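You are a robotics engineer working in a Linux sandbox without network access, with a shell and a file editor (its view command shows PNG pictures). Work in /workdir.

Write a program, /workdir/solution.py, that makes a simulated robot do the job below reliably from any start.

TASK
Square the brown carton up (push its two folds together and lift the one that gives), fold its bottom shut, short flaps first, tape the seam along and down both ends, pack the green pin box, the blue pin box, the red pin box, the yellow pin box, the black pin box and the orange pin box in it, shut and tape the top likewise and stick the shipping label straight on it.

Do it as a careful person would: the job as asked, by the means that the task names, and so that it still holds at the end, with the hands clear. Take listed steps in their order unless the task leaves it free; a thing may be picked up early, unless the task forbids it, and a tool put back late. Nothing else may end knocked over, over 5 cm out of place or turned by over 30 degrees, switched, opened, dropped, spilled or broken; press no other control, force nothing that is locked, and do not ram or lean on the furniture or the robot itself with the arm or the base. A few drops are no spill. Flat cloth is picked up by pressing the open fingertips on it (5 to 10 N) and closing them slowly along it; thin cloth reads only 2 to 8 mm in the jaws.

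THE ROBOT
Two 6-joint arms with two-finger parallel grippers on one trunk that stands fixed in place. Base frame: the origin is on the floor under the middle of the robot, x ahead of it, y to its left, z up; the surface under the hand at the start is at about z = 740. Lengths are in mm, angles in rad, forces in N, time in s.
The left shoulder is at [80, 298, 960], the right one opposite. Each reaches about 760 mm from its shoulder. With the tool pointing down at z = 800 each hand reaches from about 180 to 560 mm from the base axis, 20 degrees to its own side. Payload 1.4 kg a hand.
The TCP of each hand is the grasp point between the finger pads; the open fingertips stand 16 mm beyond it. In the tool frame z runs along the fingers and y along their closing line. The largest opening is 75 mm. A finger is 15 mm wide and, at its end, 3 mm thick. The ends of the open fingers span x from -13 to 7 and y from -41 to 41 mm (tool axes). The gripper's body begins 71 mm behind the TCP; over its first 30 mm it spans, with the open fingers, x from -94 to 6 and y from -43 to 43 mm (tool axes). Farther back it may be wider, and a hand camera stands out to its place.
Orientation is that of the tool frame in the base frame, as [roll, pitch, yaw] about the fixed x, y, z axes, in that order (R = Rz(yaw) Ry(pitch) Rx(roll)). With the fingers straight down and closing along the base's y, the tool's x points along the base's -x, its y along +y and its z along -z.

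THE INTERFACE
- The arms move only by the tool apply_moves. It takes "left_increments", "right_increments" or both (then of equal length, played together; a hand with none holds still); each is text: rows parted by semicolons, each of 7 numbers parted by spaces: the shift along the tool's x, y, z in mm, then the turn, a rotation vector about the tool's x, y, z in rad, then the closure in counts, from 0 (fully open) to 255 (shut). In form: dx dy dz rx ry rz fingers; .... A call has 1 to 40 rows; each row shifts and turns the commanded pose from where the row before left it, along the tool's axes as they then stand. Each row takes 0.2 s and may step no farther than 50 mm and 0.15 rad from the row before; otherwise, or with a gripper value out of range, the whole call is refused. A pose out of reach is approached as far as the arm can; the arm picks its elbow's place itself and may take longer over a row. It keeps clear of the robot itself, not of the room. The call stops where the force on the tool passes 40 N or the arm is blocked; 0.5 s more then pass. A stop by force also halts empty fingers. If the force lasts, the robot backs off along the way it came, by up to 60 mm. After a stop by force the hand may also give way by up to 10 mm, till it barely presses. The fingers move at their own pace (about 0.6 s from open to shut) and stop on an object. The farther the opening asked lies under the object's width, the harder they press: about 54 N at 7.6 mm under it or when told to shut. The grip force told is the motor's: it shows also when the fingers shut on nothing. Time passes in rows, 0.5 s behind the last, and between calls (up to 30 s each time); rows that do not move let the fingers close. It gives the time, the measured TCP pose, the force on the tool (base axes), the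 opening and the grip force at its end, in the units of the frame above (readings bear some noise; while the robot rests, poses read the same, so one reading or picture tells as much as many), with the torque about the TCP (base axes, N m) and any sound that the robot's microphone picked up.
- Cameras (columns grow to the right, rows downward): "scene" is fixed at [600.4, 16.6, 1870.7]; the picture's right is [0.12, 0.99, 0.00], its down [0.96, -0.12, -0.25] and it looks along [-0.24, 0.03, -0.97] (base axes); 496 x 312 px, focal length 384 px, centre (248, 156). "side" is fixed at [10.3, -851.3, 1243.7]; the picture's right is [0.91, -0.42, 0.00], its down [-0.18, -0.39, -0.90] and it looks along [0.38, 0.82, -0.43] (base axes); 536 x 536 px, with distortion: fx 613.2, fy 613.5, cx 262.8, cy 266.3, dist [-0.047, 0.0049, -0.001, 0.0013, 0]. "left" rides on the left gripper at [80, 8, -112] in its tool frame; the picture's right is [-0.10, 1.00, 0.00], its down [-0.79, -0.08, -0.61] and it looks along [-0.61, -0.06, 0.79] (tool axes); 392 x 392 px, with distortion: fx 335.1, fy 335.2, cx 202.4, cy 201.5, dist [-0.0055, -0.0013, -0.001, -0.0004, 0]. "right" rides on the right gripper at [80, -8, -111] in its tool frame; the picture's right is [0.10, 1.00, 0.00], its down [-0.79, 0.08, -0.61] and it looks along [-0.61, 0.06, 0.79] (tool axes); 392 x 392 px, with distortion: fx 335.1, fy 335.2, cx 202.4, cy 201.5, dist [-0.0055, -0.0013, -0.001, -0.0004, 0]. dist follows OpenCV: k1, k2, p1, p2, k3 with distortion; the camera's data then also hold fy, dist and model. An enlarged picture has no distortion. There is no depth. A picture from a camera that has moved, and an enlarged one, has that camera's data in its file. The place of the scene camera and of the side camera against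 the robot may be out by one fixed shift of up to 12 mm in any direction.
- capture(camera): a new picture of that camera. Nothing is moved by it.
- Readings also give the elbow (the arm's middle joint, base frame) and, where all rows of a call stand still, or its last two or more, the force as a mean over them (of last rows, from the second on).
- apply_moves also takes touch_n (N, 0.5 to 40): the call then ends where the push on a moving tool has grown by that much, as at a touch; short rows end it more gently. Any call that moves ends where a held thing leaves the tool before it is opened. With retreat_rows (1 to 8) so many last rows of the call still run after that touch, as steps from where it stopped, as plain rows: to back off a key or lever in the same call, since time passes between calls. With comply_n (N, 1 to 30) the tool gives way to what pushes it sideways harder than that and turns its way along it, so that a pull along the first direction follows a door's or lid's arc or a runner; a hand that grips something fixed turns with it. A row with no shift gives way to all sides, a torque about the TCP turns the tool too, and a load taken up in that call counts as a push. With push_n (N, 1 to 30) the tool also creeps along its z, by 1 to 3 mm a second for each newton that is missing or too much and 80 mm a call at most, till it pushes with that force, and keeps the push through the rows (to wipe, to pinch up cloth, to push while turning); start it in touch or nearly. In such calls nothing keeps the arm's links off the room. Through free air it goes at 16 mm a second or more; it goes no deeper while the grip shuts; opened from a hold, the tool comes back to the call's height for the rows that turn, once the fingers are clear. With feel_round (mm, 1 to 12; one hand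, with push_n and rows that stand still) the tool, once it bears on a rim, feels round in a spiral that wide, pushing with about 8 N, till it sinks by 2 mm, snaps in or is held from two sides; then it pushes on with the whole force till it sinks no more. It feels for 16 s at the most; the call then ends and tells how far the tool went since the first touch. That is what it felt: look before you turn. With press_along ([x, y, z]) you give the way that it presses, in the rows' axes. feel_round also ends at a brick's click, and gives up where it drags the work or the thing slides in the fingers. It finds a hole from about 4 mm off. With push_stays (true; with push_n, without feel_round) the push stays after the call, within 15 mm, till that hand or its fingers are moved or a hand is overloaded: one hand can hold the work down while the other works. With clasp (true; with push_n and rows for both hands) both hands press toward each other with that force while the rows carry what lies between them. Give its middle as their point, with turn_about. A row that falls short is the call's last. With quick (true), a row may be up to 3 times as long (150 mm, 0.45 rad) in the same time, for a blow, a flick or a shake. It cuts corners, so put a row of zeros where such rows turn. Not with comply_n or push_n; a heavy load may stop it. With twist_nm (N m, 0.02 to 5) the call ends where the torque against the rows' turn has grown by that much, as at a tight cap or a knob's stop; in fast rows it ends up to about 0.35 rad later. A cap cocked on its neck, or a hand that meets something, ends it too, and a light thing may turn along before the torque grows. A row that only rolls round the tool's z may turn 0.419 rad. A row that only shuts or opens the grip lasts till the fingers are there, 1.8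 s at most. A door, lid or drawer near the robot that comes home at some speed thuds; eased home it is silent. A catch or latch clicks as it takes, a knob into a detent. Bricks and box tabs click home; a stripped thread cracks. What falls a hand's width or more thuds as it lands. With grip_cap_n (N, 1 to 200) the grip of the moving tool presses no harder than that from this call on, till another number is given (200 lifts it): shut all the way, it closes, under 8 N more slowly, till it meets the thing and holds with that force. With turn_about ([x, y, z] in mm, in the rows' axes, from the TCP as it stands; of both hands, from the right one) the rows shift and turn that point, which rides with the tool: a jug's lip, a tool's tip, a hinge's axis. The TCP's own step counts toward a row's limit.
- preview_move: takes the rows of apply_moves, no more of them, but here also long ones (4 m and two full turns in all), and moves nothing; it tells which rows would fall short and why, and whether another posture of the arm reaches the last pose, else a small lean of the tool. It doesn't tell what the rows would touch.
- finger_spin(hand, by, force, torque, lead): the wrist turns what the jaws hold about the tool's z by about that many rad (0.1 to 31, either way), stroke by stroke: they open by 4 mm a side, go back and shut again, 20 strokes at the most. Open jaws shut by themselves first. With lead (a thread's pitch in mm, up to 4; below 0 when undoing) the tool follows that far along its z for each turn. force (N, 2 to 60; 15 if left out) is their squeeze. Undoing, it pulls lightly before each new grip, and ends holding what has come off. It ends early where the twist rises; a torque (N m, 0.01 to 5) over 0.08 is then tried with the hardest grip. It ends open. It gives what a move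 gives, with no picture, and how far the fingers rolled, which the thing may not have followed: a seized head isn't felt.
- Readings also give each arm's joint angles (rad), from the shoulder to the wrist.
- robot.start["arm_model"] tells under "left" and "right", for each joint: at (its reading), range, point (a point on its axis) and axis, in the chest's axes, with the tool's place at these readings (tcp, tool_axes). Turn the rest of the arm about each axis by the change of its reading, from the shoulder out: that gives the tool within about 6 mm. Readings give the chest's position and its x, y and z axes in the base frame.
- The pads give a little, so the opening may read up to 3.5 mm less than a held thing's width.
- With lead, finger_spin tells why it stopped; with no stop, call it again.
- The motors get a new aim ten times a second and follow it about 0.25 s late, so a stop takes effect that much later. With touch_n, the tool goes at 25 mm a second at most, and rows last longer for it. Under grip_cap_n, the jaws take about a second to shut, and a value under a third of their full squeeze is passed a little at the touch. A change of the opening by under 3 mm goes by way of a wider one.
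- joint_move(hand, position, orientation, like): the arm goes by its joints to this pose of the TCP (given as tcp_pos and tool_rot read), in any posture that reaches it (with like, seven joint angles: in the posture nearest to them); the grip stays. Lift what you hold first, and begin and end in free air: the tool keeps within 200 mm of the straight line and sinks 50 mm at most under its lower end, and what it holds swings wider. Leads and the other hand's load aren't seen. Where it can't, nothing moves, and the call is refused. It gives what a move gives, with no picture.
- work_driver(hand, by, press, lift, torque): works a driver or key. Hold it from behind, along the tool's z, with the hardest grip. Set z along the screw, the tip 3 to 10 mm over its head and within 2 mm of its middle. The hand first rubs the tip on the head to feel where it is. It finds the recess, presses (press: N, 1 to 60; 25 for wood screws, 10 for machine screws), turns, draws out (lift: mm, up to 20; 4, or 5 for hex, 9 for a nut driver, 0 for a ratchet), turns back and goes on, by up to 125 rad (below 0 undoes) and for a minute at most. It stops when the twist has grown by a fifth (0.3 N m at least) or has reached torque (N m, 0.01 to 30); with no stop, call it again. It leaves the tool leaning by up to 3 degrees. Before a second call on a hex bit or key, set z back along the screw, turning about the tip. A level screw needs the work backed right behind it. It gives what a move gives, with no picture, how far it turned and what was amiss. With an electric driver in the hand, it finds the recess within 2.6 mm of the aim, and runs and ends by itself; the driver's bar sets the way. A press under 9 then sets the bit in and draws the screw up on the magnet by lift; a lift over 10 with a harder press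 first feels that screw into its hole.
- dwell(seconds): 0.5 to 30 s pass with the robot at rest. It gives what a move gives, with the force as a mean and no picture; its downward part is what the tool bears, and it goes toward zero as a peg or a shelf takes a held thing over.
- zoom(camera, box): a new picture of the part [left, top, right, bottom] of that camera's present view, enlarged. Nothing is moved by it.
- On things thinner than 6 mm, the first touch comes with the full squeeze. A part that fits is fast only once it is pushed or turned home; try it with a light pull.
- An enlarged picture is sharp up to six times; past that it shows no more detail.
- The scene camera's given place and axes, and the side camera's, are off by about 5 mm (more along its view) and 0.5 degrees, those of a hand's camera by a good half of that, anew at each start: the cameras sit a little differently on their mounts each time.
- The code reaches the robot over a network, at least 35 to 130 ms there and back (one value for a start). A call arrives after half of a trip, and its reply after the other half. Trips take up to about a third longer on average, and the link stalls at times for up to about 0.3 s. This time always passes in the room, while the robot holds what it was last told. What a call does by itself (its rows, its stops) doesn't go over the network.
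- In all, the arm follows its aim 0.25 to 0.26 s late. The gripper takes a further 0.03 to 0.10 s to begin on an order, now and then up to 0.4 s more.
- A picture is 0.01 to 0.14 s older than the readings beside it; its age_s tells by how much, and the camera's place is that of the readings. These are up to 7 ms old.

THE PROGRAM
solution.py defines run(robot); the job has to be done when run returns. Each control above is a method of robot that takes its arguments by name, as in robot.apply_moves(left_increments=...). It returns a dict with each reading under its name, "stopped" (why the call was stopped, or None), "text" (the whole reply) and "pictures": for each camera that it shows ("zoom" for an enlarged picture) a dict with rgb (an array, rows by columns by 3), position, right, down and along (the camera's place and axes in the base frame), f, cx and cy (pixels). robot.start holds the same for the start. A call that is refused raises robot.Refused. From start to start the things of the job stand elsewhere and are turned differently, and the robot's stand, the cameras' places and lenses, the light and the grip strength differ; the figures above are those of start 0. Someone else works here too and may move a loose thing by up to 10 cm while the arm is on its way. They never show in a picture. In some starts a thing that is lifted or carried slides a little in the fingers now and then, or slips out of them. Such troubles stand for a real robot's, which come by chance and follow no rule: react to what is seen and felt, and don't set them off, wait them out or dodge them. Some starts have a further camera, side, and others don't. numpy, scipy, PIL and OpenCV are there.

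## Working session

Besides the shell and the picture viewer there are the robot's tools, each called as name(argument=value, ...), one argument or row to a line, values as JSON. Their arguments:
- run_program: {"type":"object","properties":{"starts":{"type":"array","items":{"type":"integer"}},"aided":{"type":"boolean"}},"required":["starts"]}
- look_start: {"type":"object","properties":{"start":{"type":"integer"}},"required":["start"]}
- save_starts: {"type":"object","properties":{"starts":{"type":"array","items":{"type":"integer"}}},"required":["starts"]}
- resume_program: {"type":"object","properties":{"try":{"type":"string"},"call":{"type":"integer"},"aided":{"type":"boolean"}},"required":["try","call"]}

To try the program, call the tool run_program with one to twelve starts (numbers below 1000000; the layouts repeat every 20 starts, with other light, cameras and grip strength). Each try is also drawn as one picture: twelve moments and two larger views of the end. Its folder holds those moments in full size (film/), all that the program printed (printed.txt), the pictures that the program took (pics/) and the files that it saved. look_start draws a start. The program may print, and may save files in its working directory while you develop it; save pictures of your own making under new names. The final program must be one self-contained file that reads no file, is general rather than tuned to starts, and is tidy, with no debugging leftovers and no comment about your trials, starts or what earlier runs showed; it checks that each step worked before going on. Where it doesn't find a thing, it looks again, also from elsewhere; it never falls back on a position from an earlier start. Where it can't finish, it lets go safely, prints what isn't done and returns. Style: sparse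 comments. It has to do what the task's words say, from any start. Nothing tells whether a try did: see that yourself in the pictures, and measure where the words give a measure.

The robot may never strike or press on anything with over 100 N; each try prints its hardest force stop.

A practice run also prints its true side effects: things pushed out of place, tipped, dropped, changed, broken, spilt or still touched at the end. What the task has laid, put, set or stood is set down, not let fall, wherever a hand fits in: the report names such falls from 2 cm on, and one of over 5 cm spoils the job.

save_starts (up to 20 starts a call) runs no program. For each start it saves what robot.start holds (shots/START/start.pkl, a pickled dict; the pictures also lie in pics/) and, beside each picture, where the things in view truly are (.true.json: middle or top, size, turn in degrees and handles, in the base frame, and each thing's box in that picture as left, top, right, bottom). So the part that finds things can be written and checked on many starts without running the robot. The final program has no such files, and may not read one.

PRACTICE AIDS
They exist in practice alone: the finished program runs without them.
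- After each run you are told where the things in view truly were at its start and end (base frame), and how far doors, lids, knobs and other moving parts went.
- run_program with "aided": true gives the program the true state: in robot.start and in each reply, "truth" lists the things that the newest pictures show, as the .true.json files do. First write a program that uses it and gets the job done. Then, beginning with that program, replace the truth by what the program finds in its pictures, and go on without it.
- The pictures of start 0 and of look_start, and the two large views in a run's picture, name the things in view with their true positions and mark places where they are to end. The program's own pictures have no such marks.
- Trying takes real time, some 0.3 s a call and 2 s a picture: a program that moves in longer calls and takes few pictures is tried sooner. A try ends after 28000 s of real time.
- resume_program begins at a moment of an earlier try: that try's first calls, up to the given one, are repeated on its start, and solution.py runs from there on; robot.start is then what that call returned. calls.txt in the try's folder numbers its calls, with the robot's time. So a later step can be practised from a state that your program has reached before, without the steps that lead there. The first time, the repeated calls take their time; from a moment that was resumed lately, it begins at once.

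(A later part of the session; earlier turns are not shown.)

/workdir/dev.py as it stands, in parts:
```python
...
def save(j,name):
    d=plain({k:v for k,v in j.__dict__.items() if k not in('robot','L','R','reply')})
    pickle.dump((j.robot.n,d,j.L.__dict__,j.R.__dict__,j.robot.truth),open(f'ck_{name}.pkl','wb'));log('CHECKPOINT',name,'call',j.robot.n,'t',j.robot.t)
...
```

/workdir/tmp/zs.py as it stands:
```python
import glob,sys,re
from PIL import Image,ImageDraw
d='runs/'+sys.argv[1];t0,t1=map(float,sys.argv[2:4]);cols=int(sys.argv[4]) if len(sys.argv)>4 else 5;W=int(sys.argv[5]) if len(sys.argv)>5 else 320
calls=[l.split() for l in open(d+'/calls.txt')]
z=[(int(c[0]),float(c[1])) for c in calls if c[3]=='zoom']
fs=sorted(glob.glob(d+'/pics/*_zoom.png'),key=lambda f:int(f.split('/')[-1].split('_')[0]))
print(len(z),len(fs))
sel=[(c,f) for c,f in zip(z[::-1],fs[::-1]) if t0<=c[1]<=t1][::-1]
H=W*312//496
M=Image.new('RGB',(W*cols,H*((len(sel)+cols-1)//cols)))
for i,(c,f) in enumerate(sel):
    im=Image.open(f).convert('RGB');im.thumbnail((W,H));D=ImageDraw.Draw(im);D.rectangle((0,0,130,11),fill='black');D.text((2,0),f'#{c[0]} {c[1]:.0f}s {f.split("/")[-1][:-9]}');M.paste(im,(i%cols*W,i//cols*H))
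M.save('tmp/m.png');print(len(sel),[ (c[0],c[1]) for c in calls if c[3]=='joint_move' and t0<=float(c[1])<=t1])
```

View /workdir/runs/079_start184/film.png

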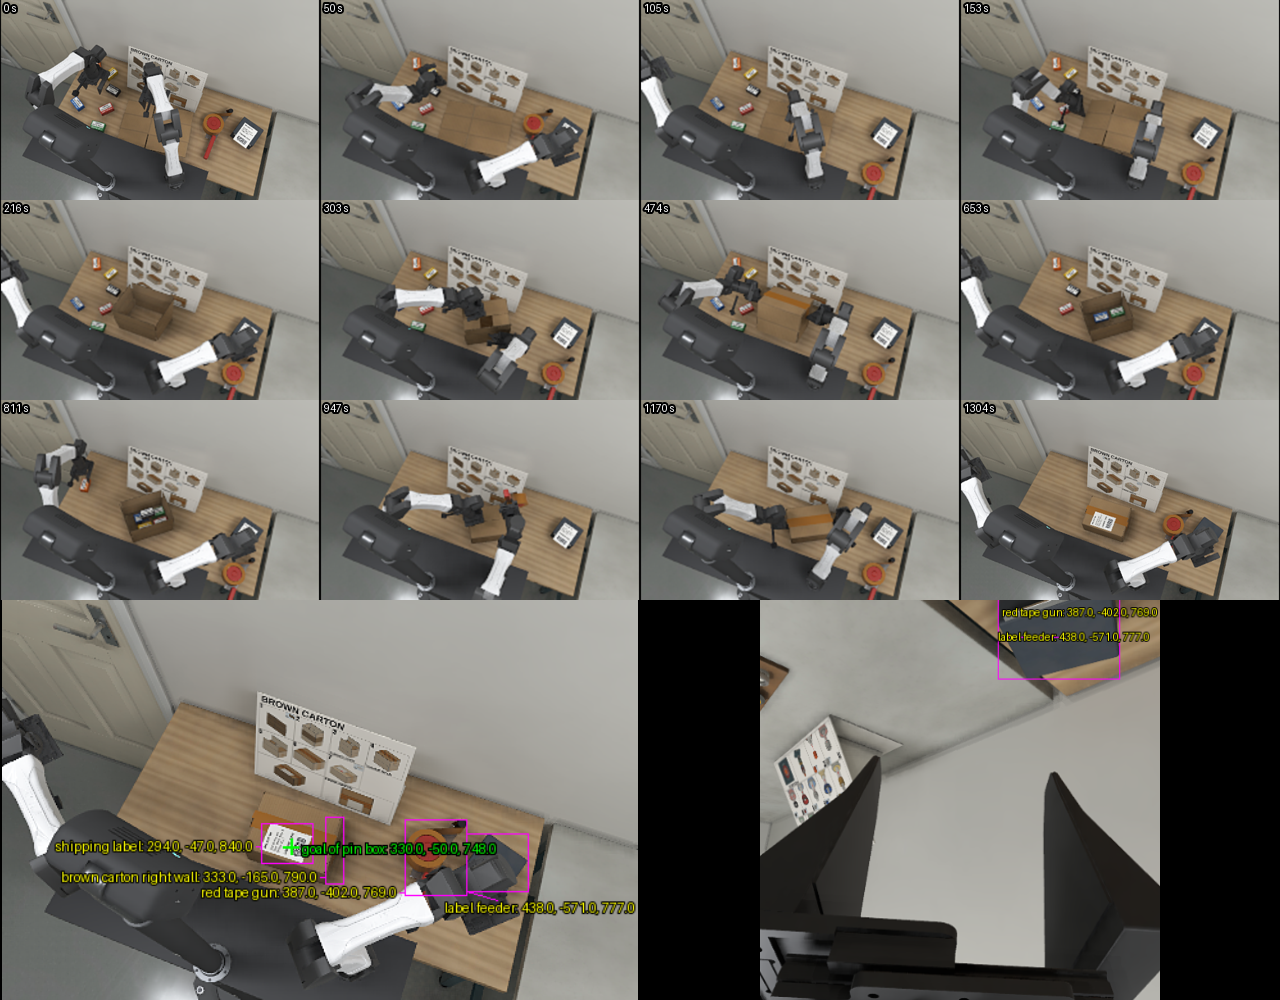

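```bash
cd /workdir && cat tmp/last.py; cat > tmp/ends.py <<'E'
import glob,sys,json,numpy as np,cv2
from PIL import Image,ImageDraw
ds=sorted(glob.glob(f'runs/{sys.argv[1]}_*'))
M=Image.new('RGB',(400*4,290*3))
for i,d in enumerate(ds):
    im=Image.open(sorted(glob.glob(d+'/film/*'))[-1]).convert('RGB')
    im=im.crop((200,150,460,338)).resize((400,290),Image.LANCZOS);ImageDraw.Draw(im).text((3,2),d[-3:],fill='red');M.paste(im,(i%4*400,i//4*290))
M.save('tmp/ends.png')
E
python3 tmp/ends.py 079; for k in 180 181 182 183 184 185 186 189 190; do echo "$k: $(grep joint_move runs/079_start$k/calls.txt | awk '{printf "#%s@%ss ",$1,$2}')"; done
```

```text
import glob,sys
from PIL import Image,ImageDraw
ds=sorted(glob.glob(f'runs/{sys.argv[1]}_*'))
W=390
M=Image.new('RGB',(W*4,W*3*((len(ds)+3)//4)//3*1))
ims=[]
for d in ds:
    f=sorted(glob.glob(d+'/pics/*.png'))[int(sys.argv[2]) if len(sys.argv)>2 else -1]
    print(f,Image.open(f).size)
180: #1@0.8s #2@1.5s #140@244.0s #141@244.8s 
181: #1@0.8s #2@1.6s #129@224.1s #130@225.0s 
182: #1@0.8s #2@1.5s #149@251.0s #150@251.8s 
183: #1@0.8s #2@1.5s 
184: #1@0.8s #2@1.6s #79@118.1s #155@256.1s #156@256.9s 
185: #1@0.8s #2@1.6s #145@247.8s #146@248.6s 
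186: #1@0.8s #2@1.5s #122@186.0s #125@190.3s #452@739.0s #455@742.1s #470@761.7s #473@764.8s #507@808.1s #510@810.6s 
189: #1@0.8s #2@1.7s #63@95.2s #67@104.6s #99@157.4s #794@1341.4s #797@1347.7s 
190: #1@0.8s #2@1.5s 
```

View /workdir/tmp/ends.png

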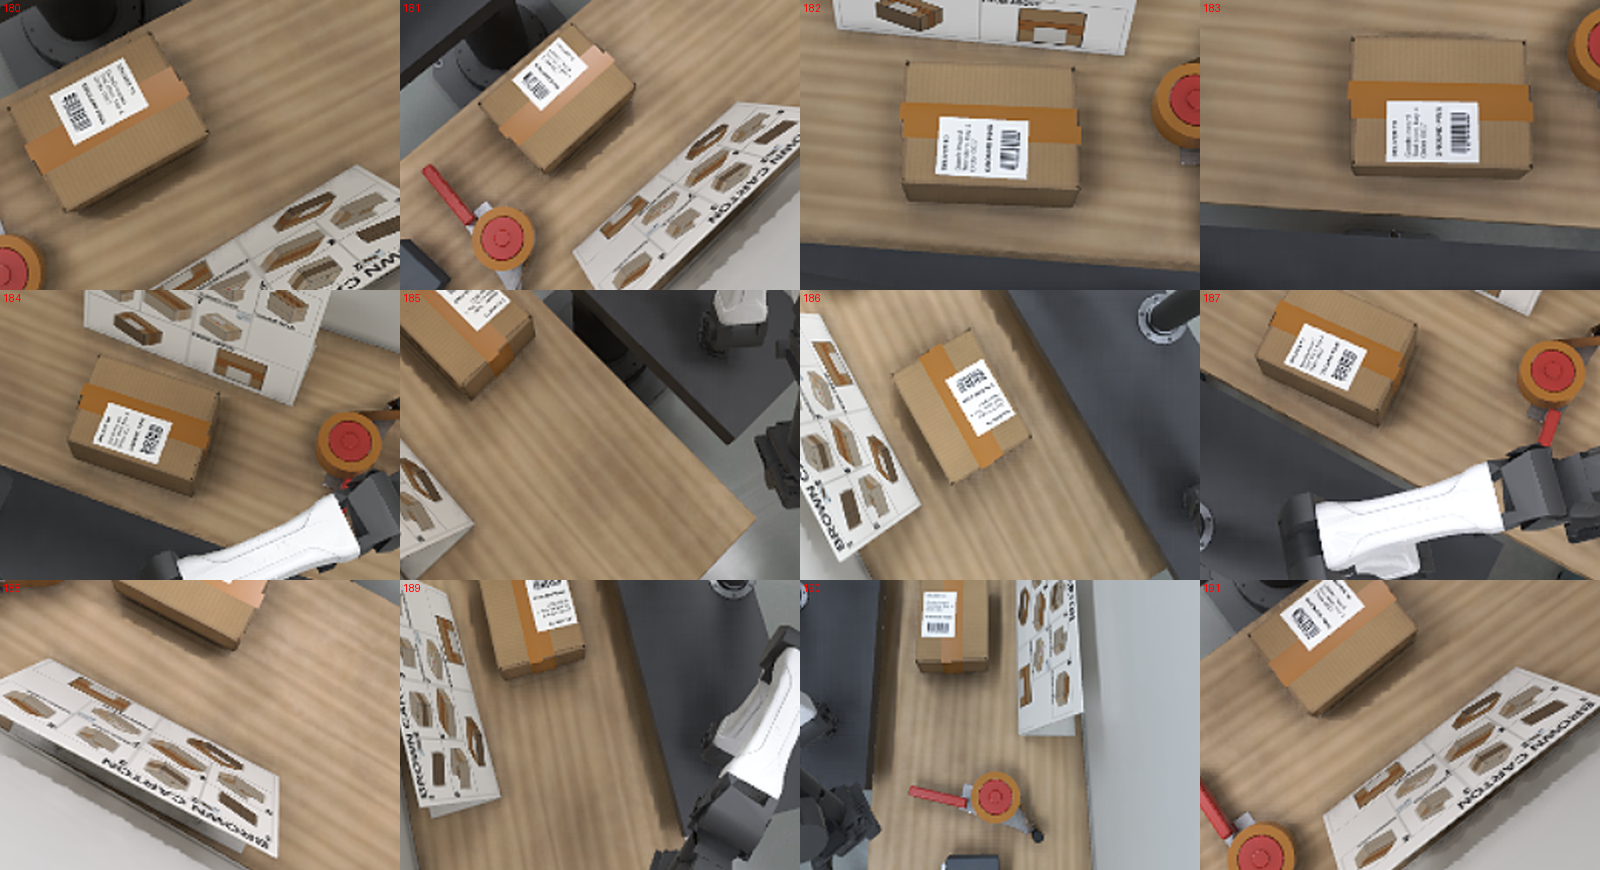

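```bash
cd /workdir && python3 tmp/zs.py 079_start184 850 1180 5 320; cp tmp/m.png tmp/m1.png; python3 tmp/zs.py 079_start189 60 640 8 200; cp tmp/m.png tmp/m2.png; python3 tmp/zs.py 079_start186 725 840 6 260; cp tmp/m.png tmp/m3.png; grep -n "resume(\|\.lost" src/*.py
```

```text
94 94
10 []
102 102
24 [('63', '95.2'), ('67', '104.6'), ('99', '157.4')]
102 102
18 [('452', '739.0'), ('455', '742.1'), ('470', '761.7'), ('473', '764.8'), ('507', '808.1'), ('510', '810.6')]
src/b_motion.py:38:        self.cmd, self.last, self.lost, self.home = self.read.copy(), None, True, self.q
src/b_motion.py:158:                arm.lost |= bool(stopped) or arm.name + " hand out of reach" in self.reply["text"]
src/b_motion.py:264:            self.resume(arm)
src/b_motion.py:276:    def resume(self, arm):
src/b_motion.py:278:        if arm.lost:
src/b_motion.py:283:                arm.cmd, arm.last, arm.lost = T, None, False
```

View /workdir/tmp/m1.png

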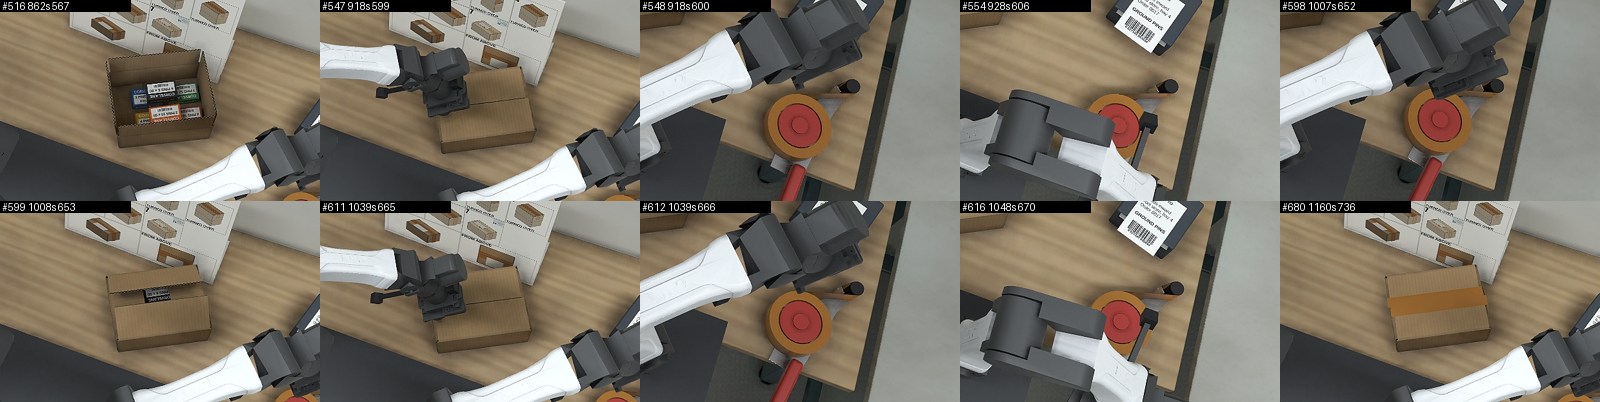

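View /workdir/tmp/m2.png

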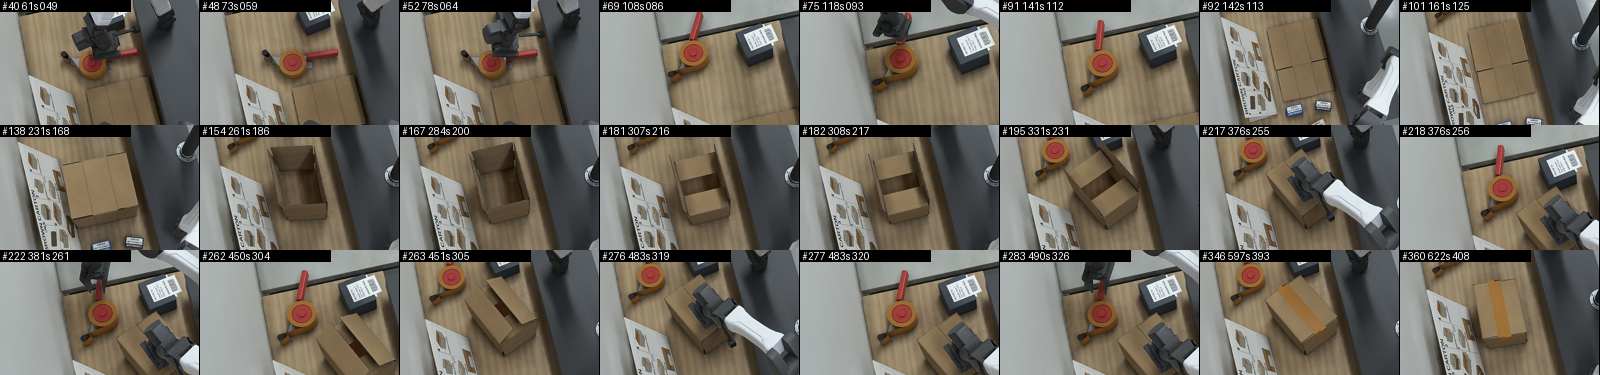

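View /workdir/tmp/m3.png

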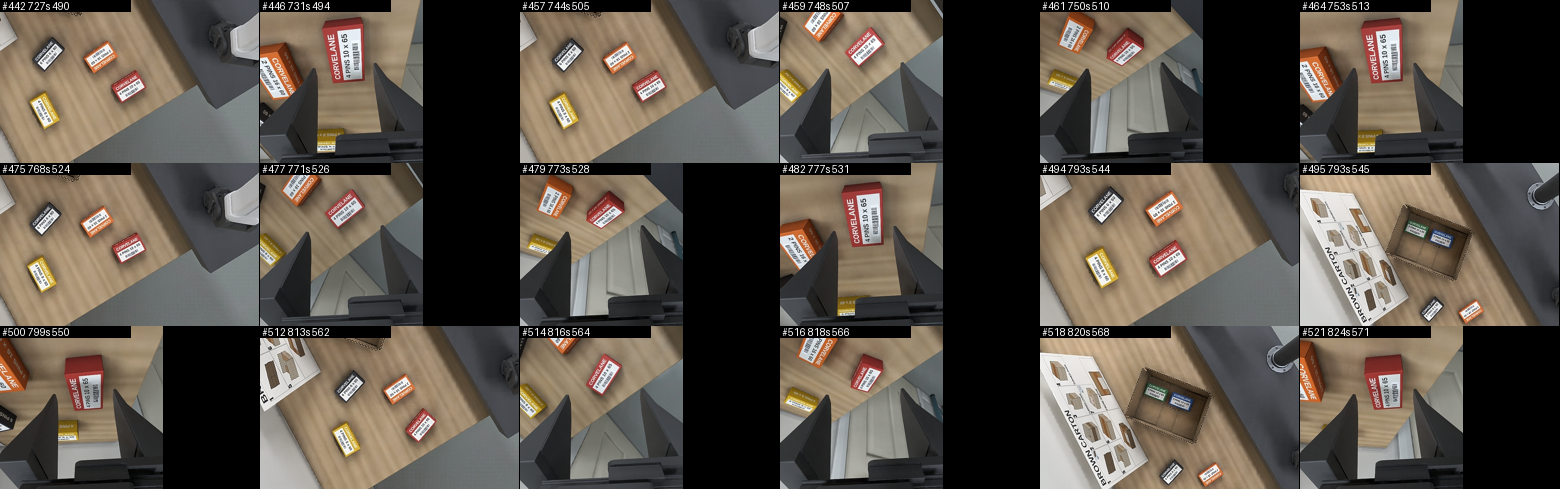

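```bash
cd /workdir && cmp solution.py bak/built_1710.py
```

```text
(no output)
```

run_program(
  starts=[192,193,194,195,196,197,198,199,200,201],
)

```text
start 192: the program ran to its end; ended at 1087 s after 655 calls; force stops 0; side effects: none; picture: runs/080_start192/film.png
truly, at the start (base frame, mm): brown carton middle [329.0, 134.0, 742.0], turned -94.0 degrees; pin box middle [259.0, 349.0, 755.0], turned -42.0 degrees; brown carton inside top [287.0, 137.0, 823.0], turned -94.0 degrees; pin box middle [303.0, 535.0, 755.0], turned -102.0 degrees; pin box middle [368.0, 302.0, 755.0], turned -172.0 degrees; pin box middle [379.0, 430.0, 755.0], turned 80.0 degrees; pin box middle [482.0, 370.0, 755.0], turned -17.0 degrees; pin box middle [530.0, 520.0, 755.0], turned -52.0 degrees; shipping label middle [376.0, -434.0, 815.0], turned -70.0 degrees; brown carton back bottom flap middle [230.0, -20.0, 751.0], turned to 0.0 degrees (shut 90.0, open 0.0); brown carton back wall middle [319.0, -25.0, 751.0], turned to 178.0 degrees (shut 90.0, open 0.0); brown carton back top flap middle [407.0, -31.0, 751.0], turned to 0.0 degrees (shut 90.0, open 0.0); brown carton front bottom flap middle [240.0, 140.0, 742.0], turned to 0.0 degrees (shut 90.0, open 0.0); brown carton left bottom flap middle [246.0, 169.0, 748.0], turned to 0.0 degrees (shut 90.0, open 0.0); brown carton left wall middle [331.0, 164.0, 748.0], turned to 2.0 degrees (shut 90.0, open 0.0); brown carton front top flap middle [417.0, 129.0, 742.0], turned to 0.0 degrees (shut 90.0, open 0.0)
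truly, at the end (base frame, mm): brown carton middle [421.0, -30.0, 790.0], turned -86.0 degrees; pin box middle [378.0, -106.0, 762.0], turned -85.0 degrees; brown carton inside top [339.0, -36.0, 748.0], turned -86.0 degrees; pin box middle [368.0, -15.0, 761.0], turned 91.0 degrees; pin box middle [316.0, -103.0, 762.0], turned 93.0 degrees; pin box middle [306.0, -25.0, 761.0], turned -84.0 degrees; pin box middle [371.0, -33.0, 790.0], turned -85.0 degrees; pin box middle [311.0, -57.0, 792.0], turned 94.0 degrees; shipping label middle [301.0, -34.0, 840.0], turned 5.0 degrees; label feeder middle [401.0, -425.0, 777.0], turned -70.0 degrees
truly, parts that move: brown carton back bottom flap turns from 90 (shut) to 0 (open) degrees: 0 at the start, -17 to 90.4 on the way, 90 at the end; brown carton back wall turns from 90 (shut) to 0 (open) degrees: 178 at the start, 45 to 178 on the way, 91.3 at the end; brown carton back top flap turns from 90 (shut) to 0 (open) degrees: 0 at the start, -1.4 to 90.3 on the way, 89.9 at the end; brown carton front bottom flap turns from 90 (shut) to 0 (open) degrees: 0 at the start, -10.3 to 90.4 on the way, 90 at the end; brown carton left bottom flap turns from 90 (shut) to 0 (open) degrees: 0 at the start, 0 to 171.5 on the way, 89.7 at the end; brown carton left wall turns from 90 (shut) to 0 (open) degrees: 2 at the start, 2 to 135 on the way, 88.7 at the end; brown carton front top flap turns from 90 (shut) to 0 (open) degrees: 0 at the start, -3.9 to 90.3 on the way, 90 at the end; brown carton left top flap turns from 90 (shut) to 0 (open) degrees: 0 at the start, -0.7 to 90.4 on the way, 89.7 at the end

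start 193: the program ran to its end; ended at 1112 s after 656 calls; force stops 2, the hardest at 49 N; side effects: none; picture: runs/080_start193/film.png
truly, at the start (base frame, mm): brown carton middle [358.0, 127.0, 742.0], turned -81.0 degrees; pin box middle [258.0, 306.0, 755.0], turned -110.0 degrees; brown carton inside top [317.0, 121.0, 823.0], turned -81.0 degrees; pin box middle [275.0, 438.0, 755.0], turned -63.0 degrees; pin box middle [352.0, 324.0, 755.0], turned -133.0 degrees; pin box middle [429.0, 436.0, 755.0], turned 61.0 degrees; pin box middle [471.0, 329.0, 755.0], turned -12.0 degrees; pin box middle [538.0, 463.0, 755.0], turned -144.0 degrees; shipping label middle [481.0, -416.0, 815.0], turned -112.0 degrees; brown carton back bottom flap middle [295.0, -45.0, 751.0], turned to 0.0 degrees (shut 90.0, open 0.0); brown carton back wall middle [383.0, -31.0, 751.0], turned to 178.0 degrees (shut 90.0, open 0.0); brown carton front bottom flap middle [270.0, 113.0, 742.0], turned to 0.0 degrees (shut 90.0, open 0.0); brown carton left bottom flap middle [270.0, 144.0, 748.0], turned to 0.0 degrees (shut 90.0, open 0.0); brown carton left wall middle [354.0, 157.0, 748.0], turned to 2.0 degrees (shut 90.0, open 0.0); brown carton back top flap middle [471.0, -17.0, 751.0], turned to 0.0 degrees (shut 90.0, open 0.0); brown carton front top flap middle [446.0, 141.0, 742.0], turned to 0.0 degrees (shut 90.0, open 0.0)
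truly, at the end (base frame, mm): brown carton middle [416.0, -39.0, 790.0], turned -89.0 degrees; pin box middle [369.0, -113.0, 762.0], turned 92.0 degrees; brown carton inside top [335.0, -40.0, 748.0], turned -89.0 degrees; pin box middle [366.0, -19.0, 761.0], turned 91.0 degrees; pin box middle [308.0, -111.0, 762.0], turned 91.0 degrees; pin box middle [303.0, -23.0, 761.0], turned -87.0 degrees; pin box middle [365.0, -39.0, 790.0], turned -88.0 degrees; pin box middle [307.0, -54.0, 792.0], turned 93.0 degrees; shipping label middle [298.0, -28.0, 840.0], turned 1.0 degrees; label feeder middle [505.0, -426.0, 777.0], turned -112.0 degrees
truly, parts that move: brown carton back bottom flap turns from 90 (shut) to 0 (open) degrees: 0 at the start, -11.9 to 90.4 on the way, 90 at the end; brown carton back wall turns from 90 (shut) to 0 (open) degrees: 178 at the start, 45 to 178 on the way, 91.5 at the end; brown carton front bottom flap turns from 90 (shut) to 0 (open) degrees: 0 at the start, -2.7 to 90.5 on the way, 90 at the end; brown carton left bottom flap turns from 90 (shut) to 0 (open) degrees: 0 at the start, 0 to 171 on the way, 89.7 at the end; brown carton left wall turns from 90 (shut) to 0 (open) degrees: 2 at the start, 2 to 135 on the way, 88.5 at the end; brown carton back top flap turns from 90 (shut) to 0 (open) degrees: 0 at the start, -1.4 to 90.3 on the way, 90 at the end; brown carton front top flap turns from 90 (shut) to 0 (open) degrees: 0 at the start, -13.7 to 90.3 on the way, 90 at the end; brown carton left top flap turns from 90 (shut) to 0 (open) degrees: 0 at the start, -1.4 to 91.7 on the way, 89.7 at the end

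start 194: the program ran to its end; ended at 1085 s after 658 calls; force stops 0; side effects: none; picture: runs/080_start194/film.png
truly, at the start (base frame, mm): brown carton middle [325.0, 35.0, 742.0], turned -90.0 degrees; pin box middle [240.0, 235.0, 755.0], turned -87.0 degrees; brown carton inside top [283.0, 35.0, 823.0], turned -90.0 degrees; pin box middle [342.0, 446.0, 755.0], turned -37.0 degrees; pin box middle [415.0, 240.0, 755.0], turned 143.0 degrees; pin box middle [308.0, 320.0, 755.0], turned 174.0 degrees; pin box middle [234.0, 413.0, 755.0], turned -136.0 degrees; pin box middle [512.0, 358.0, 755.0], turned 147.0 degrees; shipping label middle [325.0, -495.0, 815.0], turned -90.0 degrees; brown carton left bottom flap middle [240.0, 65.0, 748.0], turned to 0.0 degrees (shut 90.0, open 0.0); brown carton front bottom flap middle [236.0, 35.0, 742.0], turned to 0.0 degrees (shut 90.0, open 0.0); brown carton left wall middle [325.0, 65.0, 748.0], turned to 2.0 degrees (shut 90.0, open 0.0); brown carton back bottom flap middle [236.0, -125.0, 751.0], turned to 0.0 degrees (shut 90.0, open 0.0); brown carton back wall middle [325.0, -125.0, 751.0], turned to 178.0 degrees (shut 90.0, open 0.0); brown carton left top flap middle [410.0, 65.0, 748.0], turned to 0.0 degrees (shut 90.0, open 0.0); brown carton front top flap middle [414.0, 35.0, 742.0], turned to 0.0 degrees (shut 90.0, open 0.0)
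truly, at the end (base frame, mm): brown carton middle [417.0, -34.0, 790.0], turned -91.0 degrees; pin box middle [366.0, -108.0, 762.0], turned -89.0 degrees; brown carton inside top [335.0, -33.0, 748.0], turned -91.0 degrees; pin box middle [368.0, -12.0, 761.0], turned -90.0 degrees; pin box middle [307.0, -105.0, 762.0], turned 92.0 degrees; pin box middle [308.0, -15.0, 761.0], turned 91.0 degrees; pin box middle [308.0, -50.0, 792.0], turned 91.0 degrees; pin box middle [368.0, -33.0, 790.0], turned 91.0 degrees; shipping label middle [299.0, -34.0, 840.0], turned -3.0 degrees; label feeder middle [351.0, -495.0, 777.0], turned -90.0 degrees; red tape gun middle [350.0, -339.0, 769.0], turned 2.0 degrees
truly, parts that move: brown carton left bottom flap turns from 90 (shut) to 0 (open) degrees: 0 at the start, 0 to 172 on the way, 89.7 at the end; brown carton front bottom flap turns from 90 (shut) to 0 (open) degrees: 0 at the start, -9.4 to 90.4 on the way, 90 at the end; brown carton left wall turns from 90 (shut) to 0 (open) degrees: 2 at the start, 2 to 99.8 on the way, 87.6 at the end; brown carton back bottom flap turns from 90 (shut) to 0 (open) degrees: 0 at the start, -22 to 90.4 on the way, 90 at the end; brown carton back wall turns from 90 (shut) to 0 (open) degrees: 178 at the start, 45 to 178 on the way, 92.4 at the end; brown carton left top flap turns from 90 (shut) to 0 (open) degrees: 0 at the start, -1.4 to 90.5 on the way, 89.7 at the end; brown carton front top flap turns from 90 (shut) to 0 (open) degrees: 0 at the start, -4.4 to 90.3 on the way, 90 at the end; door lever turns from 0 (shut) to 40 (open) degrees: -0 at the start, -0 to -0 on the way, -0 at the end

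start 195: the program ran to its end; ended at 1107 s after 662 calls; force stops 0; side effects: none; picture: runs/080_start195/film.png
truly, at the start (base frame, mm): brown carton middle [321.0, -110.0, 742.0], turned -84.0 degrees; pin box middle [270.0, 356.0, 755.0], turned -1.0 degrees; brown carton inside top [279.0, -114.0, 823.0], turned -84.0 degrees; pin box middle [215.0, 266.0, 755.0], turned 0.0 degrees; pin box middle [366.0, 126.0, 755.0], turned -8.0 degrees; pin box middle [257.0, 178.0, 755.0], turned -174.0 degrees; pin box middle [545.0, 170.0, 755.0], turned 96.0 degrees; pin box middle [399.0, 295.0, 755.0], turned 83.0 degrees; shipping label middle [383.0, -643.0, 815.0], turned -77.0 degrees; brown carton left wall middle [318.0, -80.0, 748.0], turned to 2.0 degrees (shut 90.0, open 0.0); brown carton left top flap middle [402.0, -70.0, 748.0], turned to 0.0 degrees (shut 90.0, open 0.0); brown carton left bottom flap middle [233.0, -89.0, 748.0], turned to 0.0 degrees (shut 90.0, open 0.0); brown carton front top flap middle [409.0, -100.0, 742.0], turned to 0.0 degrees (shut 90.0, open 0.0); carton leaflet middle [564.0, -116.0, 885.0], turned -91.0 degrees; brown carton back wall middle [339.0, -268.0, 751.0], turned to 178.0 degrees (shut 90.0, open 0.0); brown carton back top flap middle [427.0, -259.0, 751.0], turned to 0.0 degrees (shut 90.0, open 0.0)
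truly, at the end (base frame, mm): brown carton middle [418.0, -35.0, 790.0], turned -90.0 degrees; pin box middle [369.0, -99.0, 762.0], turned -90.0 degrees; brown carton inside top [336.0, -35.0, 748.0], turned -90.0 degrees; pin box middle [306.0, -101.0, 762.0], turned -91.0 degrees; pin box middle [305.0, -18.0, 761.0], turned 91.0 degrees; pin box middle [368.0, -50.0, 792.0], turned 91.0 degrees; pin box middle [309.0, -48.0, 792.0], turned 92.0 degrees; shipping label middle [314.0, -36.0, 840.0], turned 0.0 degrees; red tape gun middle [411.0, -475.0, 769.0], turned 2.0 degrees; label feeder middle [408.0, -637.0, 777.0], turned -77.0 degrees
truly, parts that move: brown carton left wall turns from 90 (shut) to 0 (open) degrees: 2 at the start, 2 to 101.3 on the way, 87.6 at the end; brown carton left top flap turns from 90 (shut) to 0 (open) degrees: 0 at the start, -1.3 to 90.8 on the way, 89.7 at the end; brown carton left bottom flap turns from 90 (shut) to 0 (open) degrees: 0 at the start, 0 to 172 on the way, 89.7 at the end; brown carton front top flap turns from 90 (shut) to 0 (open) degrees: 0 at the start, -5.7 to 90.3 on the way, 90 at the end; brown carton back wall turns from 90 (shut) to 0 (open) degrees: 178 at the start, 45 to 178 on the way, 92.4 at the end; brown carton back top flap turns from 90 (shut) to 0 (open) degrees: 0 at the start, -1.4 to 90.3 on the way, 90 at the end; brown carton right bottom flap turns from 90 (shut) to 0 (open) degrees: -0 at the start, -0 to 171.5 on the way, 89.7 at the end; brown carton back bottom flap turns from 90 (shut) to 0 (open) degrees: 0 at the start, -28.5 to 90.4 on the way, 90 at the end

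start 196: the program ran to its end; ended at 1045 s after 632 calls; force stops 1, the hardest at 40 N; side effects: none; picture: runs/080_start196/film.png
truly, at the start (base frame, mm): brown carton middle [439.0, 57.0, 742.0], turned -100.0 degrees; pin box middle [323.0, 270.0, 755.0], turned 157.0 degrees; brown carton inside top [397.0, 64.0, 823.0], turned -100.0 degrees; pin box middle [353.0, 371.0, 755.0], turned 4.0 degrees; pin box middle [494.0, 281.0, 755.0], turned -87.0 degrees; pin box middle [464.0, 395.0, 755.0], turned -75.0 degrees; pin box middle [580.0, 313.0, 755.0], turned -66.0 degrees; pin box middle [567.0, 419.0, 755.0], turned 67.0 degrees; shipping label middle [511.0, -460.0, 815.0], turned -119.0 degrees; brown carton back bottom flap middle [324.0, -85.0, 751.0], turned to 0.0 degrees (shut 90.0, open 0.0); brown carton front bottom flap middle [351.0, 72.0, 742.0], turned to 0.0 degrees (shut 90.0, open 0.0); brown carton left bottom flap middle [360.0, 101.0, 748.0], turned to 0.0 degrees (shut 90.0, open 0.0); brown carton right bottom flap middle [323.0, -115.0, 745.0], turned to -0.0 degrees (shut 90.0, open 0.0); brown carton back wall middle [412.0, -100.0, 751.0], turned to 178.0 degrees (shut 90.0, open 0.0); brown carton left wall middle [444.0, 87.0, 748.0], turned to 2.0 degrees (shut 90.0, open 0.0); brown carton back top flap middle [499.0, -115.0, 751.0], turned to 0.0 degrees (shut 90.0, open 0.0)
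truly, at the end (base frame, mm): brown carton middle [444.0, -48.0, 790.0], turned -90.0 degrees; pin box middle [394.0, -112.0, 762.0], turned 90.0 degrees; brown carton inside top [362.0, -48.0, 748.0], turned -90.0 degrees; pin box middle [391.0, -27.0, 761.0], turned -90.0 degrees; pin box middle [333.0, -117.0, 762.0], turned 89.0 degrees; pin box middle [329.0, -27.0, 761.0], turned 92.0 degrees; pin box middle [328.0, -62.0, 792.0], turned -88.0 degrees; pin box middle [392.0, -69.0, 792.0], turned -89.0 degrees; shipping label middle [324.0, -39.0, 840.0], turned 2.0 degrees; label feeder middle [533.0, -472.0, 777.0], turned -119.0 degrees; red tape gun middle [427.0, -285.0, 769.0], turned 1.0 degrees
truly, parts that move: brown carton back bottom flap turns from 90 (shut) to 0 (open) degrees: 0 at the start, -12.7 to 90.5 on the way, 90 at the end; brown carton front bottom flap turns from 90 (shut) to 0 (open) degrees: 0 at the start, -9.8 to 90.4 on the way, 90 at the end; brown carton left bottom flap turns from 90 (shut) to 0 (open) degrees: 0 at the start, 0 to 171.7 on the way, 89.7 at the end; brown carton right bottom flap turns from 90 (shut) to 0 (open) degrees: -0 at the start, -0 to 171.8 on the way, 89.7 at the end; brown carton back wall turns from 90 (shut) to 0 (open) degrees: 178 at the start, 45 to 178 on the way, 91.2 at the end; brown carton left wall turns from 90 (shut) to 0 (open) degrees: 2 at the start, 2 to 135 on the way, 88.8 at the end; brown carton back top flap turns from 90 (shut) to 0 (open) degrees: 0 at the start, -1.6 to 90.3 on the way, 90 at the end; brown carton left top flap turns from 90 (shut) to 0 (open) degrees: 0 at the start, -1.4 to 90 on the way, 89.7 at the end

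start 197: the program ran to its end; ended at 1078 s after 650 calls; force stops 0; side effects: none; picture: runs/080_start197/film.png
truly, at the start (base frame, mm): brown carton middle [475.0, 35.0, 742.0], turned -90.0 degrees; pin box middle [384.0, 397.0, 755.0], turned -110.0 degrees; brown carton inside top [433.0, 35.0, 823.0], turned -90.0 degrees; pin box middle [500.0, 363.0, 755.0], turned 173.0 degrees; pin box middle [514.0, 260.0, 755.0], turned -16.0 degrees; pin box middle [482.0, 434.0, 755.0], turned -168.0 degrees; pin box middle [636.0, 250.0, 755.0], turned 83.0 degrees; pin box middle [616.0, 351.0, 755.0], turned 25.0 degrees; shipping label middle [475.0, -495.0, 815.0], turned -90.0 degrees; brown carton front bottom flap middle [386.0, 35.0, 742.0], turned to 0.0 degrees (shut 90.0, open 0.0); brown carton back bottom flap middle [386.0, -125.0, 751.0], turned to 0.0 degrees (shut 90.0, open 0.0); brown carton left bottom flap middle [390.0, 65.0, 748.0], turned to 0.0 degrees (shut 90.0, open 0.0); brown carton right bottom flap middle [390.0, -155.0, 745.0], turned to -0.0 degrees (shut 90.0, open 0.0); brown carton back wall middle [475.0, -125.0, 751.0], turned to 178.0 degrees (shut 90.0, open 0.0); brown carton left wall middle [475.0, 65.0, 748.0], turned to 2.0 degrees (shut 90.0, open 0.0); brown carton left top flap middle [560.0, 65.0, 748.0], turned to 0.0 degrees (shut 90.0, open 0.0)
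truly, at the end (base frame, mm): brown carton middle [512.0, -32.0, 790.0], turned -85.0 degrees; pin box middle [468.0, -104.0, 762.0], turned 97.0 degrees; brown carton inside top [431.0, -39.0, 748.0], turned -85.0 degrees; pin box middle [461.0, -22.0, 761.0], turned 97.0 degrees; pin box middle [407.0, -113.0, 762.0], turned -85.0 degrees; pin box middle [399.0, -27.0, 761.0], turned 96.0 degrees; pin box middle [463.0, -48.0, 792.0], turned 97.0 degrees; pin box middle [406.0, -60.0, 792.0], turned -84.0 degrees; shipping label middle [398.0, -45.0, 840.0], turned 5.0 degrees; label feeder middle [501.0, -495.0, 777.0], turned -90.0 degrees
truly, parts that move: brown carton front bottom flap turns from 90 (shut) to 0 (open) degrees: 0 at the start, -8.6 to 90.5 on the way, 90 at the end; brown carton back bottom flap turns from 90 (shut) to 0 (open) degrees: 0 at the start, -11.4 to 90.5 on the way, 90 at the end; brown carton left bottom flap turns from 90 (shut) to 0 (open) degrees: 0 at the start, 0 to 172 on the way, 89.7 at the end; brown carton right bottom flap turns from 90 (shut) to 0 (open) degrees: -0 at the start, -0 to 172 on the way, 89.7 at the end; brown carton back wall turns from 90 (shut) to 0 (open) degrees: 178 at the start, 45 to 178 on the way, 92.4 at the end; brown carton left wall turns from 90 (shut) to 0 (open) degrees: 2 at the start, 2 to 135 on the way, 87.6 at the end; brown carton left top flap turns from 90 (shut) to 0 (open) degrees: 0 at the start, -1.4 to 90.4 on the way, 89.7 at the end; brown carton front top flap turns from 90 (shut) to 0 (open) degrees: 0 at the start, -1.7 to 90.3 on the way, 90 at the end

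start 198: the program ran to its end; ended at 1073 s after 634 calls; force stops 0; side effects: none; picture: runs/080_start198/film.png
truly, at the start (base frame, mm): brown carton middle [333.0, -2.0, 742.0], turned -82.0 degrees; pin box middle [403.0, 298.0, 755.0], turned 89.0 degrees; brown carton inside top [291.0, -9.0, 823.0], turned -82.0 degrees; pin box middle [320.0, 313.0, 755.0], turned 94.0 degrees; pin box middle [349.0, 167.0, 755.0], turned 89.0 degrees; pin box middle [649.0, 244.0, 755.0], turned -137.0 degrees; pin box middle [534.0, 225.0, 755.0], turned 160.0 degrees; pin box middle [504.0, 388.0, 755.0], turned 53.0 degrees; shipping label middle [375.0, -577.0, 815.0], turned -106.0 degrees; brown carton front bottom flap middle [245.0, -15.0, 742.0], turned to 0.0 degrees (shut 90.0, open 0.0); brown carton left bottom flap middle [245.0, 15.0, 748.0], turned to 0.0 degrees (shut 90.0, open 0.0); brown carton left wall middle [329.0, 27.0, 748.0], turned to 2.0 degrees (shut 90.0, open 0.0); brown carton back bottom flap middle [268.0, -174.0, 751.0], turned to 0.0 degrees (shut 90.0, open 0.0); brown carton back wall middle [356.0, -161.0, 751.0], turned to 178.0 degrees (shut 90.0, open 0.0); brown carton right bottom flap middle [277.0, -203.0, 745.0], turned to -0.0 degrees (shut 90.0, open 0.0); brown carton left top flap middle [413.0, 40.0, 748.0], turned to 0.0 degrees (shut 90.0, open 0.0)
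truly, at the end (base frame, mm): brown carton middle [462.0, -35.0, 790.0], turned -88.0 degrees; pin box middle [419.0, -102.0, 762.0], turned 93.0 degrees; brown carton inside top [381.0, -39.0, 748.0], turned -88.0 degrees; pin box middle [409.0, -20.0, 761.0], turned 92.0 degrees; pin box middle [355.0, -107.0, 762.0], turned 92.0 degrees; pin box middle [350.0, -22.0, 761.0], turned 93.0 degrees; pin box middle [416.0, -57.0, 792.0], turned 91.0 degrees; pin box middle [357.0, -56.0, 792.0], turned -87.0 degrees; shipping label middle [336.0, -32.0, 840.0], turned 4.0 degrees; label feeder middle [399.0, -585.0, 777.0], turned -106.0 degrees; red tape gun middle [454.0, -400.0, 769.0], turned 9.0 degrees
truly, parts that move: brown carton front bottom flap turns from 90 (shut) to 0 (open) degrees: 0 at the start, -5.2 to 90.5 on the way, 90 at the end; brown carton left bottom flap turns from 90 (shut) to 0 (open) degrees: 0 at the start, 0 to 172 on the way, 89.7 at the end; brown carton left wall turns from 90 (shut) to 0 (open) degrees: 2 at the start, 2 to 100.8 on the way, 89.2 at the end; brown carton back bottom flap turns from 90 (shut) to 0 (open) degrees: 0 at the start, -17.4 to 90.4 on the way, 90 at the end; brown carton back wall turns from 90 (shut) to 0 (open) degrees: 178 at the start, 45 to 178 on the way, 90.8 at the end; brown carton right bottom flap turns from 90 (shut) to 0 (open) degrees: -0 at the start, -0 to 168.9 on the way, 89.7 at the end; brown carton left top flap turns from 90 (shut) to 0 (open) degrees: 0 at the start, -1.5 to 90.3 on the way, 89.7 at the end; brown carton front top flap turns from 90 (shut) to 0 (open) degrees: 0 at the start, -6.7 to 90.3 on the way, 90 at the end

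start 199: the program ran to its end; ended at 1082 s after 662 calls; force stops 0; side effects: none; picture: runs/080_start199/film.png
truly, at the start (base frame, mm): brown carton middle [390.0, 115.0, 742.0], turned -81.0 degrees; pin box middle [376.0, 307.0, 755.0], turned 15.0 degrees; brown carton inside top [349.0, 109.0, 823.0], turned -81.0 degrees; pin box middle [315.0, 480.0, 755.0], turned -110.0 degrees; pin box middle [489.0, 344.0, 755.0], turned 131.0 degrees; pin box middle [407.0, 449.0, 755.0], turned -60.0 degrees; pin box middle [596.0, 347.0, 755.0], turned -26.0 degrees; pin box middle [598.0, 459.0, 755.0], turned -134.0 degrees; shipping label middle [415.0, -419.0, 815.0], turned -77.0 degrees; brown carton back bottom flap middle [328.0, -57.0, 751.0], turned to 0.0 degrees (shut 90.0, open 0.0); brown carton front bottom flap middle [303.0, 101.0, 742.0], turned to 0.0 degrees (shut 90.0, open 0.0); brown carton left bottom flap middle [302.0, 131.0, 748.0], turned to 0.0 degrees (shut 90.0, open 0.0); brown carton right bottom flap middle [337.0, -86.0, 745.0], turned to -0.0 degrees (shut 90.0, open 0.0); brown carton back wall middle [416.0, -42.0, 751.0], turned to 178.0 degrees (shut 90.0, open 0.0); brown carton left wall middle [386.0, 145.0, 748.0], turned to 2.0 degrees (shut 90.0, open 0.0); brown carton right wall middle [421.0, -72.0, 745.0], turned to 2.0 degrees (shut 90.0, open 0.0)
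truly, at the end (base frame, mm): brown carton middle [442.0, -37.0, 790.0], turned -86.0 degrees; pin box middle [398.0, -110.0, 762.0], turned -85.0 degrees; brown carton inside top [361.0, -43.0, 748.0], turned -86.0 degrees; pin box middle [390.0, -23.0, 761.0], turned 95.0 degrees; pin box middle [334.0, -113.0, 762.0], turned 93.0 degrees; pin box middle [327.0, -26.0, 761.0], turned 97.0 degrees; pin box middle [391.0, -50.0, 792.0], turned -85.0 degrees; pin box middle [330.0, -56.0, 792.0], turned 96.0 degrees; shipping label middle [317.0, -41.0, 841.0], turned 5.0 degrees; label feeder middle [441.0, -413.0, 777.0], turned -77.0 degrees
truly, parts that move: brown carton back bottom flap turns from 90 (shut) to 0 (open) degrees: 0 at the start, -15.4 to 90.5 on the way, 90 at the end; brown carton front bottom flap turns from 90 (shut) to 0 (open) degrees: 0 at the start, -5.6 to 90.5 on the way, 90 at the end; brown carton left bottom flap turns from 90 (shut) to 0 (open) degrees: 0 at the start, 0 to 172 on the way, 89.7 at the end; brown carton right bottom flap turns from 90 (shut) to 0 (open) degrees: -0 at the start, -0 to 172 on the way, 89.7 at the end; brown carton back wall turns from 90 (shut) to 0 (open) degrees: 178 at the start, 45 to 178 on the way, 92.4 at the end; brown carton left wall turns from 90 (shut) to 0 (open) degrees: 2 at the start, 2 to 101.7 on the way, 87.6 at the end; brown carton right wall turns from 90 (shut) to 0 (open) degrees: 2 at the start, 2 to 135 on the way, 87.6 at the end; brown carton left top flap turns from 90 (shut) to 0 (open) degrees: 0 at the start, -1.3 to 91.3 on the way, 89.7 at the end

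start 200: the program ran to its end; ended at 1063 s after 652 calls; force stops 0; side effects: none; picture: runs/080_start200/film.png
truly, at the start (base frame, mm): brown carton middle [435.0, 87.0, 742.0], turned -84.0 degrees; pin box middle [315.0, 317.0, 755.0], turned -93.0 degrees; brown carton inside top [393.0, 82.0, 823.0], turned -84.0 degrees; pin box middle [354.0, 459.0, 755.0], turned -162.0 degrees; pin box middle [396.0, 262.0, 755.0], turned -49.0 degrees; pin box middle [507.0, 438.0, 755.0], turned -114.0 degrees; pin box middle [524.0, 306.0, 755.0], turned -119.0 degrees; pin box middle [601.0, 437.0, 755.0], turned -71.0 degrees; shipping label middle [326.0, -471.0, 815.0], turned -85.0 degrees; brown carton back bottom flap middle [362.0, -81.0, 751.0], turned to 0.0 degrees (shut 90.0, open 0.0); brown carton front bottom flap middle [346.0, 78.0, 742.0], turned to 0.0 degrees (shut 90.0, open 0.0); brown carton left bottom flap middle [347.0, 108.0, 748.0], turned to 0.0 degrees (shut 90.0, open 0.0); brown carton right bottom flap middle [369.0, -111.0, 745.0], turned to -0.0 degrees (shut 90.0, open 0.0); brown carton back wall middle [451.0, -72.0, 751.0], turned to 178.0 degrees (shut 90.0, open 0.0); brown carton left wall middle [432.0, 117.0, 748.0], turned to 2.0 degrees (shut 90.0, open 0.0); brown carton right wall middle [454.0, -103.0, 745.0], turned to 2.0 degrees (shut 90.0, open 0.0)
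truly, at the end (base frame, mm): brown carton middle [453.0, -40.0, 790.0], turned -87.0 degrees; pin box middle [406.0, -110.0, 762.0], turned 91.0 degrees; brown carton inside top [371.0, -44.0, 748.0], turned -87.0 degrees; pin box middle [400.0, -21.0, 761.0], turned 92.0 degrees; pin box middle [344.0, -111.0, 762.0], turned -89.0 degrees; pin box middle [336.0, -26.0, 761.0], turned 93.0 degrees; pin box middle [404.0, -55.0, 792.0], turned 94.0 degrees; pin box middle [340.0, -55.0, 792.0], turned 95.0 degrees; shipping label middle [344.0, -39.0, 840.0], turned 2.0 degrees; label feeder middle [352.0, -469.0, 777.0], turned -85.0 degrees
truly, parts that move: brown carton back bottom flap turns from 90 (shut) to 0 (open) degrees: 0 at the start, -16.1 to 90.4 on the way, 90 at the end; brown carton front bottom flap turns from 90 (shut) to 0 (open) degrees: 0 at the start, -10.6 to 90.4 on the way, 90 at the end; brown carton left bottom flap turns from 90 (shut) to 0 (open) degrees: 0 at the start, 0 to 170.8 on the way, 89.7 at the end; brown carton right bottom flap turns from 90 (shut) to 0 (open) degrees: -0 at the start, -0 to 169.9 on the way, 89.7 at the end; brown carton back wall turns from 90 (shut) to 0 (open) degrees: 178 at the start, 45 to 178 on the way, 90.8 at the end; brown carton left wall turns from 90 (shut) to 0 (open) degrees: 2 at the start, 2 to 101.2 on the way, 89.2 at the end; brown carton right wall turns from 90 (shut) to 0 (open) degrees: 2 at the start, 2 to 135 on the way, 89.2 at the end; brown carton left top flap turns from 90 (shut) to 0 (open) degrees: 0 at the start, -1.3 to 90 on the way, 89.7 at the end

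start 201: the program ran to its end; ended at 1058 s after 626 calls; force stops 0; side effects: none; picture: runs/080_start201/film.png
truly, at the start (base frame, mm): brown carton middle [378.0, 80.0, 742.0], turned -90.0 degrees; pin box middle [650.0, 338.0, 755.0], turned -124.0 degrees; brown carton inside top [336.0, 80.0, 823.0], turned -90.0 degrees; pin box middle [545.0, 404.0, 755.0], turned 3.0 degrees; pin box middle [390.0, 318.0, 755.0], turned 109.0 degrees; pin box middle [310.0, 333.0, 755.0], turned -103.0 degrees; pin box middle [513.0, 264.0, 755.0], turned -161.0 degrees; pin box middle [433.0, 435.0, 755.0], turned -45.0 degrees; shipping label middle [405.0, -471.0, 815.0], turned -82.0 degrees; brown carton back bottom flap middle [289.0, -80.0, 751.0], turned to 0.0 degrees (shut 90.0, open 0.0); brown carton front bottom flap middle [289.0, 80.0, 742.0], turned to 0.0 degrees (shut 90.0, open 0.0); brown carton left bottom flap middle [293.0, 110.0, 748.0], turned to 0.0 degrees (shut 90.0, open 0.0); brown carton back wall middle [378.0, -80.0, 751.0], turned to 178.0 degrees (shut 90.0, open 0.0); brown carton left wall middle [378.0, 110.0, 748.0], turned to 2.0 degrees (shut 90.0, open 0.0); brown carton back top flap middle [467.0, -80.0, 751.0], turned to 0.0 degrees (shut 90.0, open 0.0); brown carton front top flap middle [467.0, 80.0, 742.0], turned to 0.0 degrees (shut 90.0, open 0.0)
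truly, at the end (base frame, mm): brown carton middle [448.0, -39.0, 790.0], turned -87.0 degrees; pin box middle [403.0, -107.0, 762.0], turned 94.0 degrees; brown carton inside top [367.0, -42.0, 748.0], turned -87.0 degrees; pin box middle [341.0, -114.0, 762.0], turned -87.0 degrees; pin box middle [397.0, -26.0, 761.0], turned 94.0 degrees; pin box middle [335.0, -23.0, 761.0], turned 95.0 degrees; pin box middle [398.0, -54.0, 792.0], turned 94.0 degrees; pin box middle [337.0, -60.0, 792.0], turned -87.0 degrees; shipping label middle [329.0, -33.0, 840.0], turned 4.0 degrees; label feeder middle [431.0, -468.0, 777.0], turned -82.0 degrees; red tape gun middle [453.0, -290.0, 769.0], turned 0.0 degrees
truly, parts that move: brown carton back bottom flap turns from 90 (shut) to 0 (open) degrees: 0 at the start, -12.8 to 90.4 on the way, 90 at the end; brown carton front bottom flap turns from 90 (shut) to 0 (open) degrees: 0 at the start, -8.4 to 90.4 on the way, 90 at the end; brown carton left bottom flap turns from 90 (shut) to 0 (open) degrees: 0 at the start, 0 to 170.6 on the way, 89.7 at the end; brown carton back wall turns from 90 (shut) to 0 (open) degrees: 178 at the start, 45 to 178 on the way, 92.4 at the end; brown carton left wall turns from 90 (shut) to 0 (open) degrees: 2 at the start, 2 to 135 on the way, 87.6 at the end; brown carton back top flap turns from 90 (shut) to 0 (open) degrees: 0 at the start, -1.4 to 90.3 on the way, 90 at the end; brown carton front top flap turns from 90 (shut) to 0 (open) degrees: 0 at the start, -0.4 to 90.3 on the way, 90 at the end; brown carton left top flap turns from 90 (shut) to 0 (open) degrees: 0 at the start, -1.4 to 94.2 on the way, 89.7 at the end
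```

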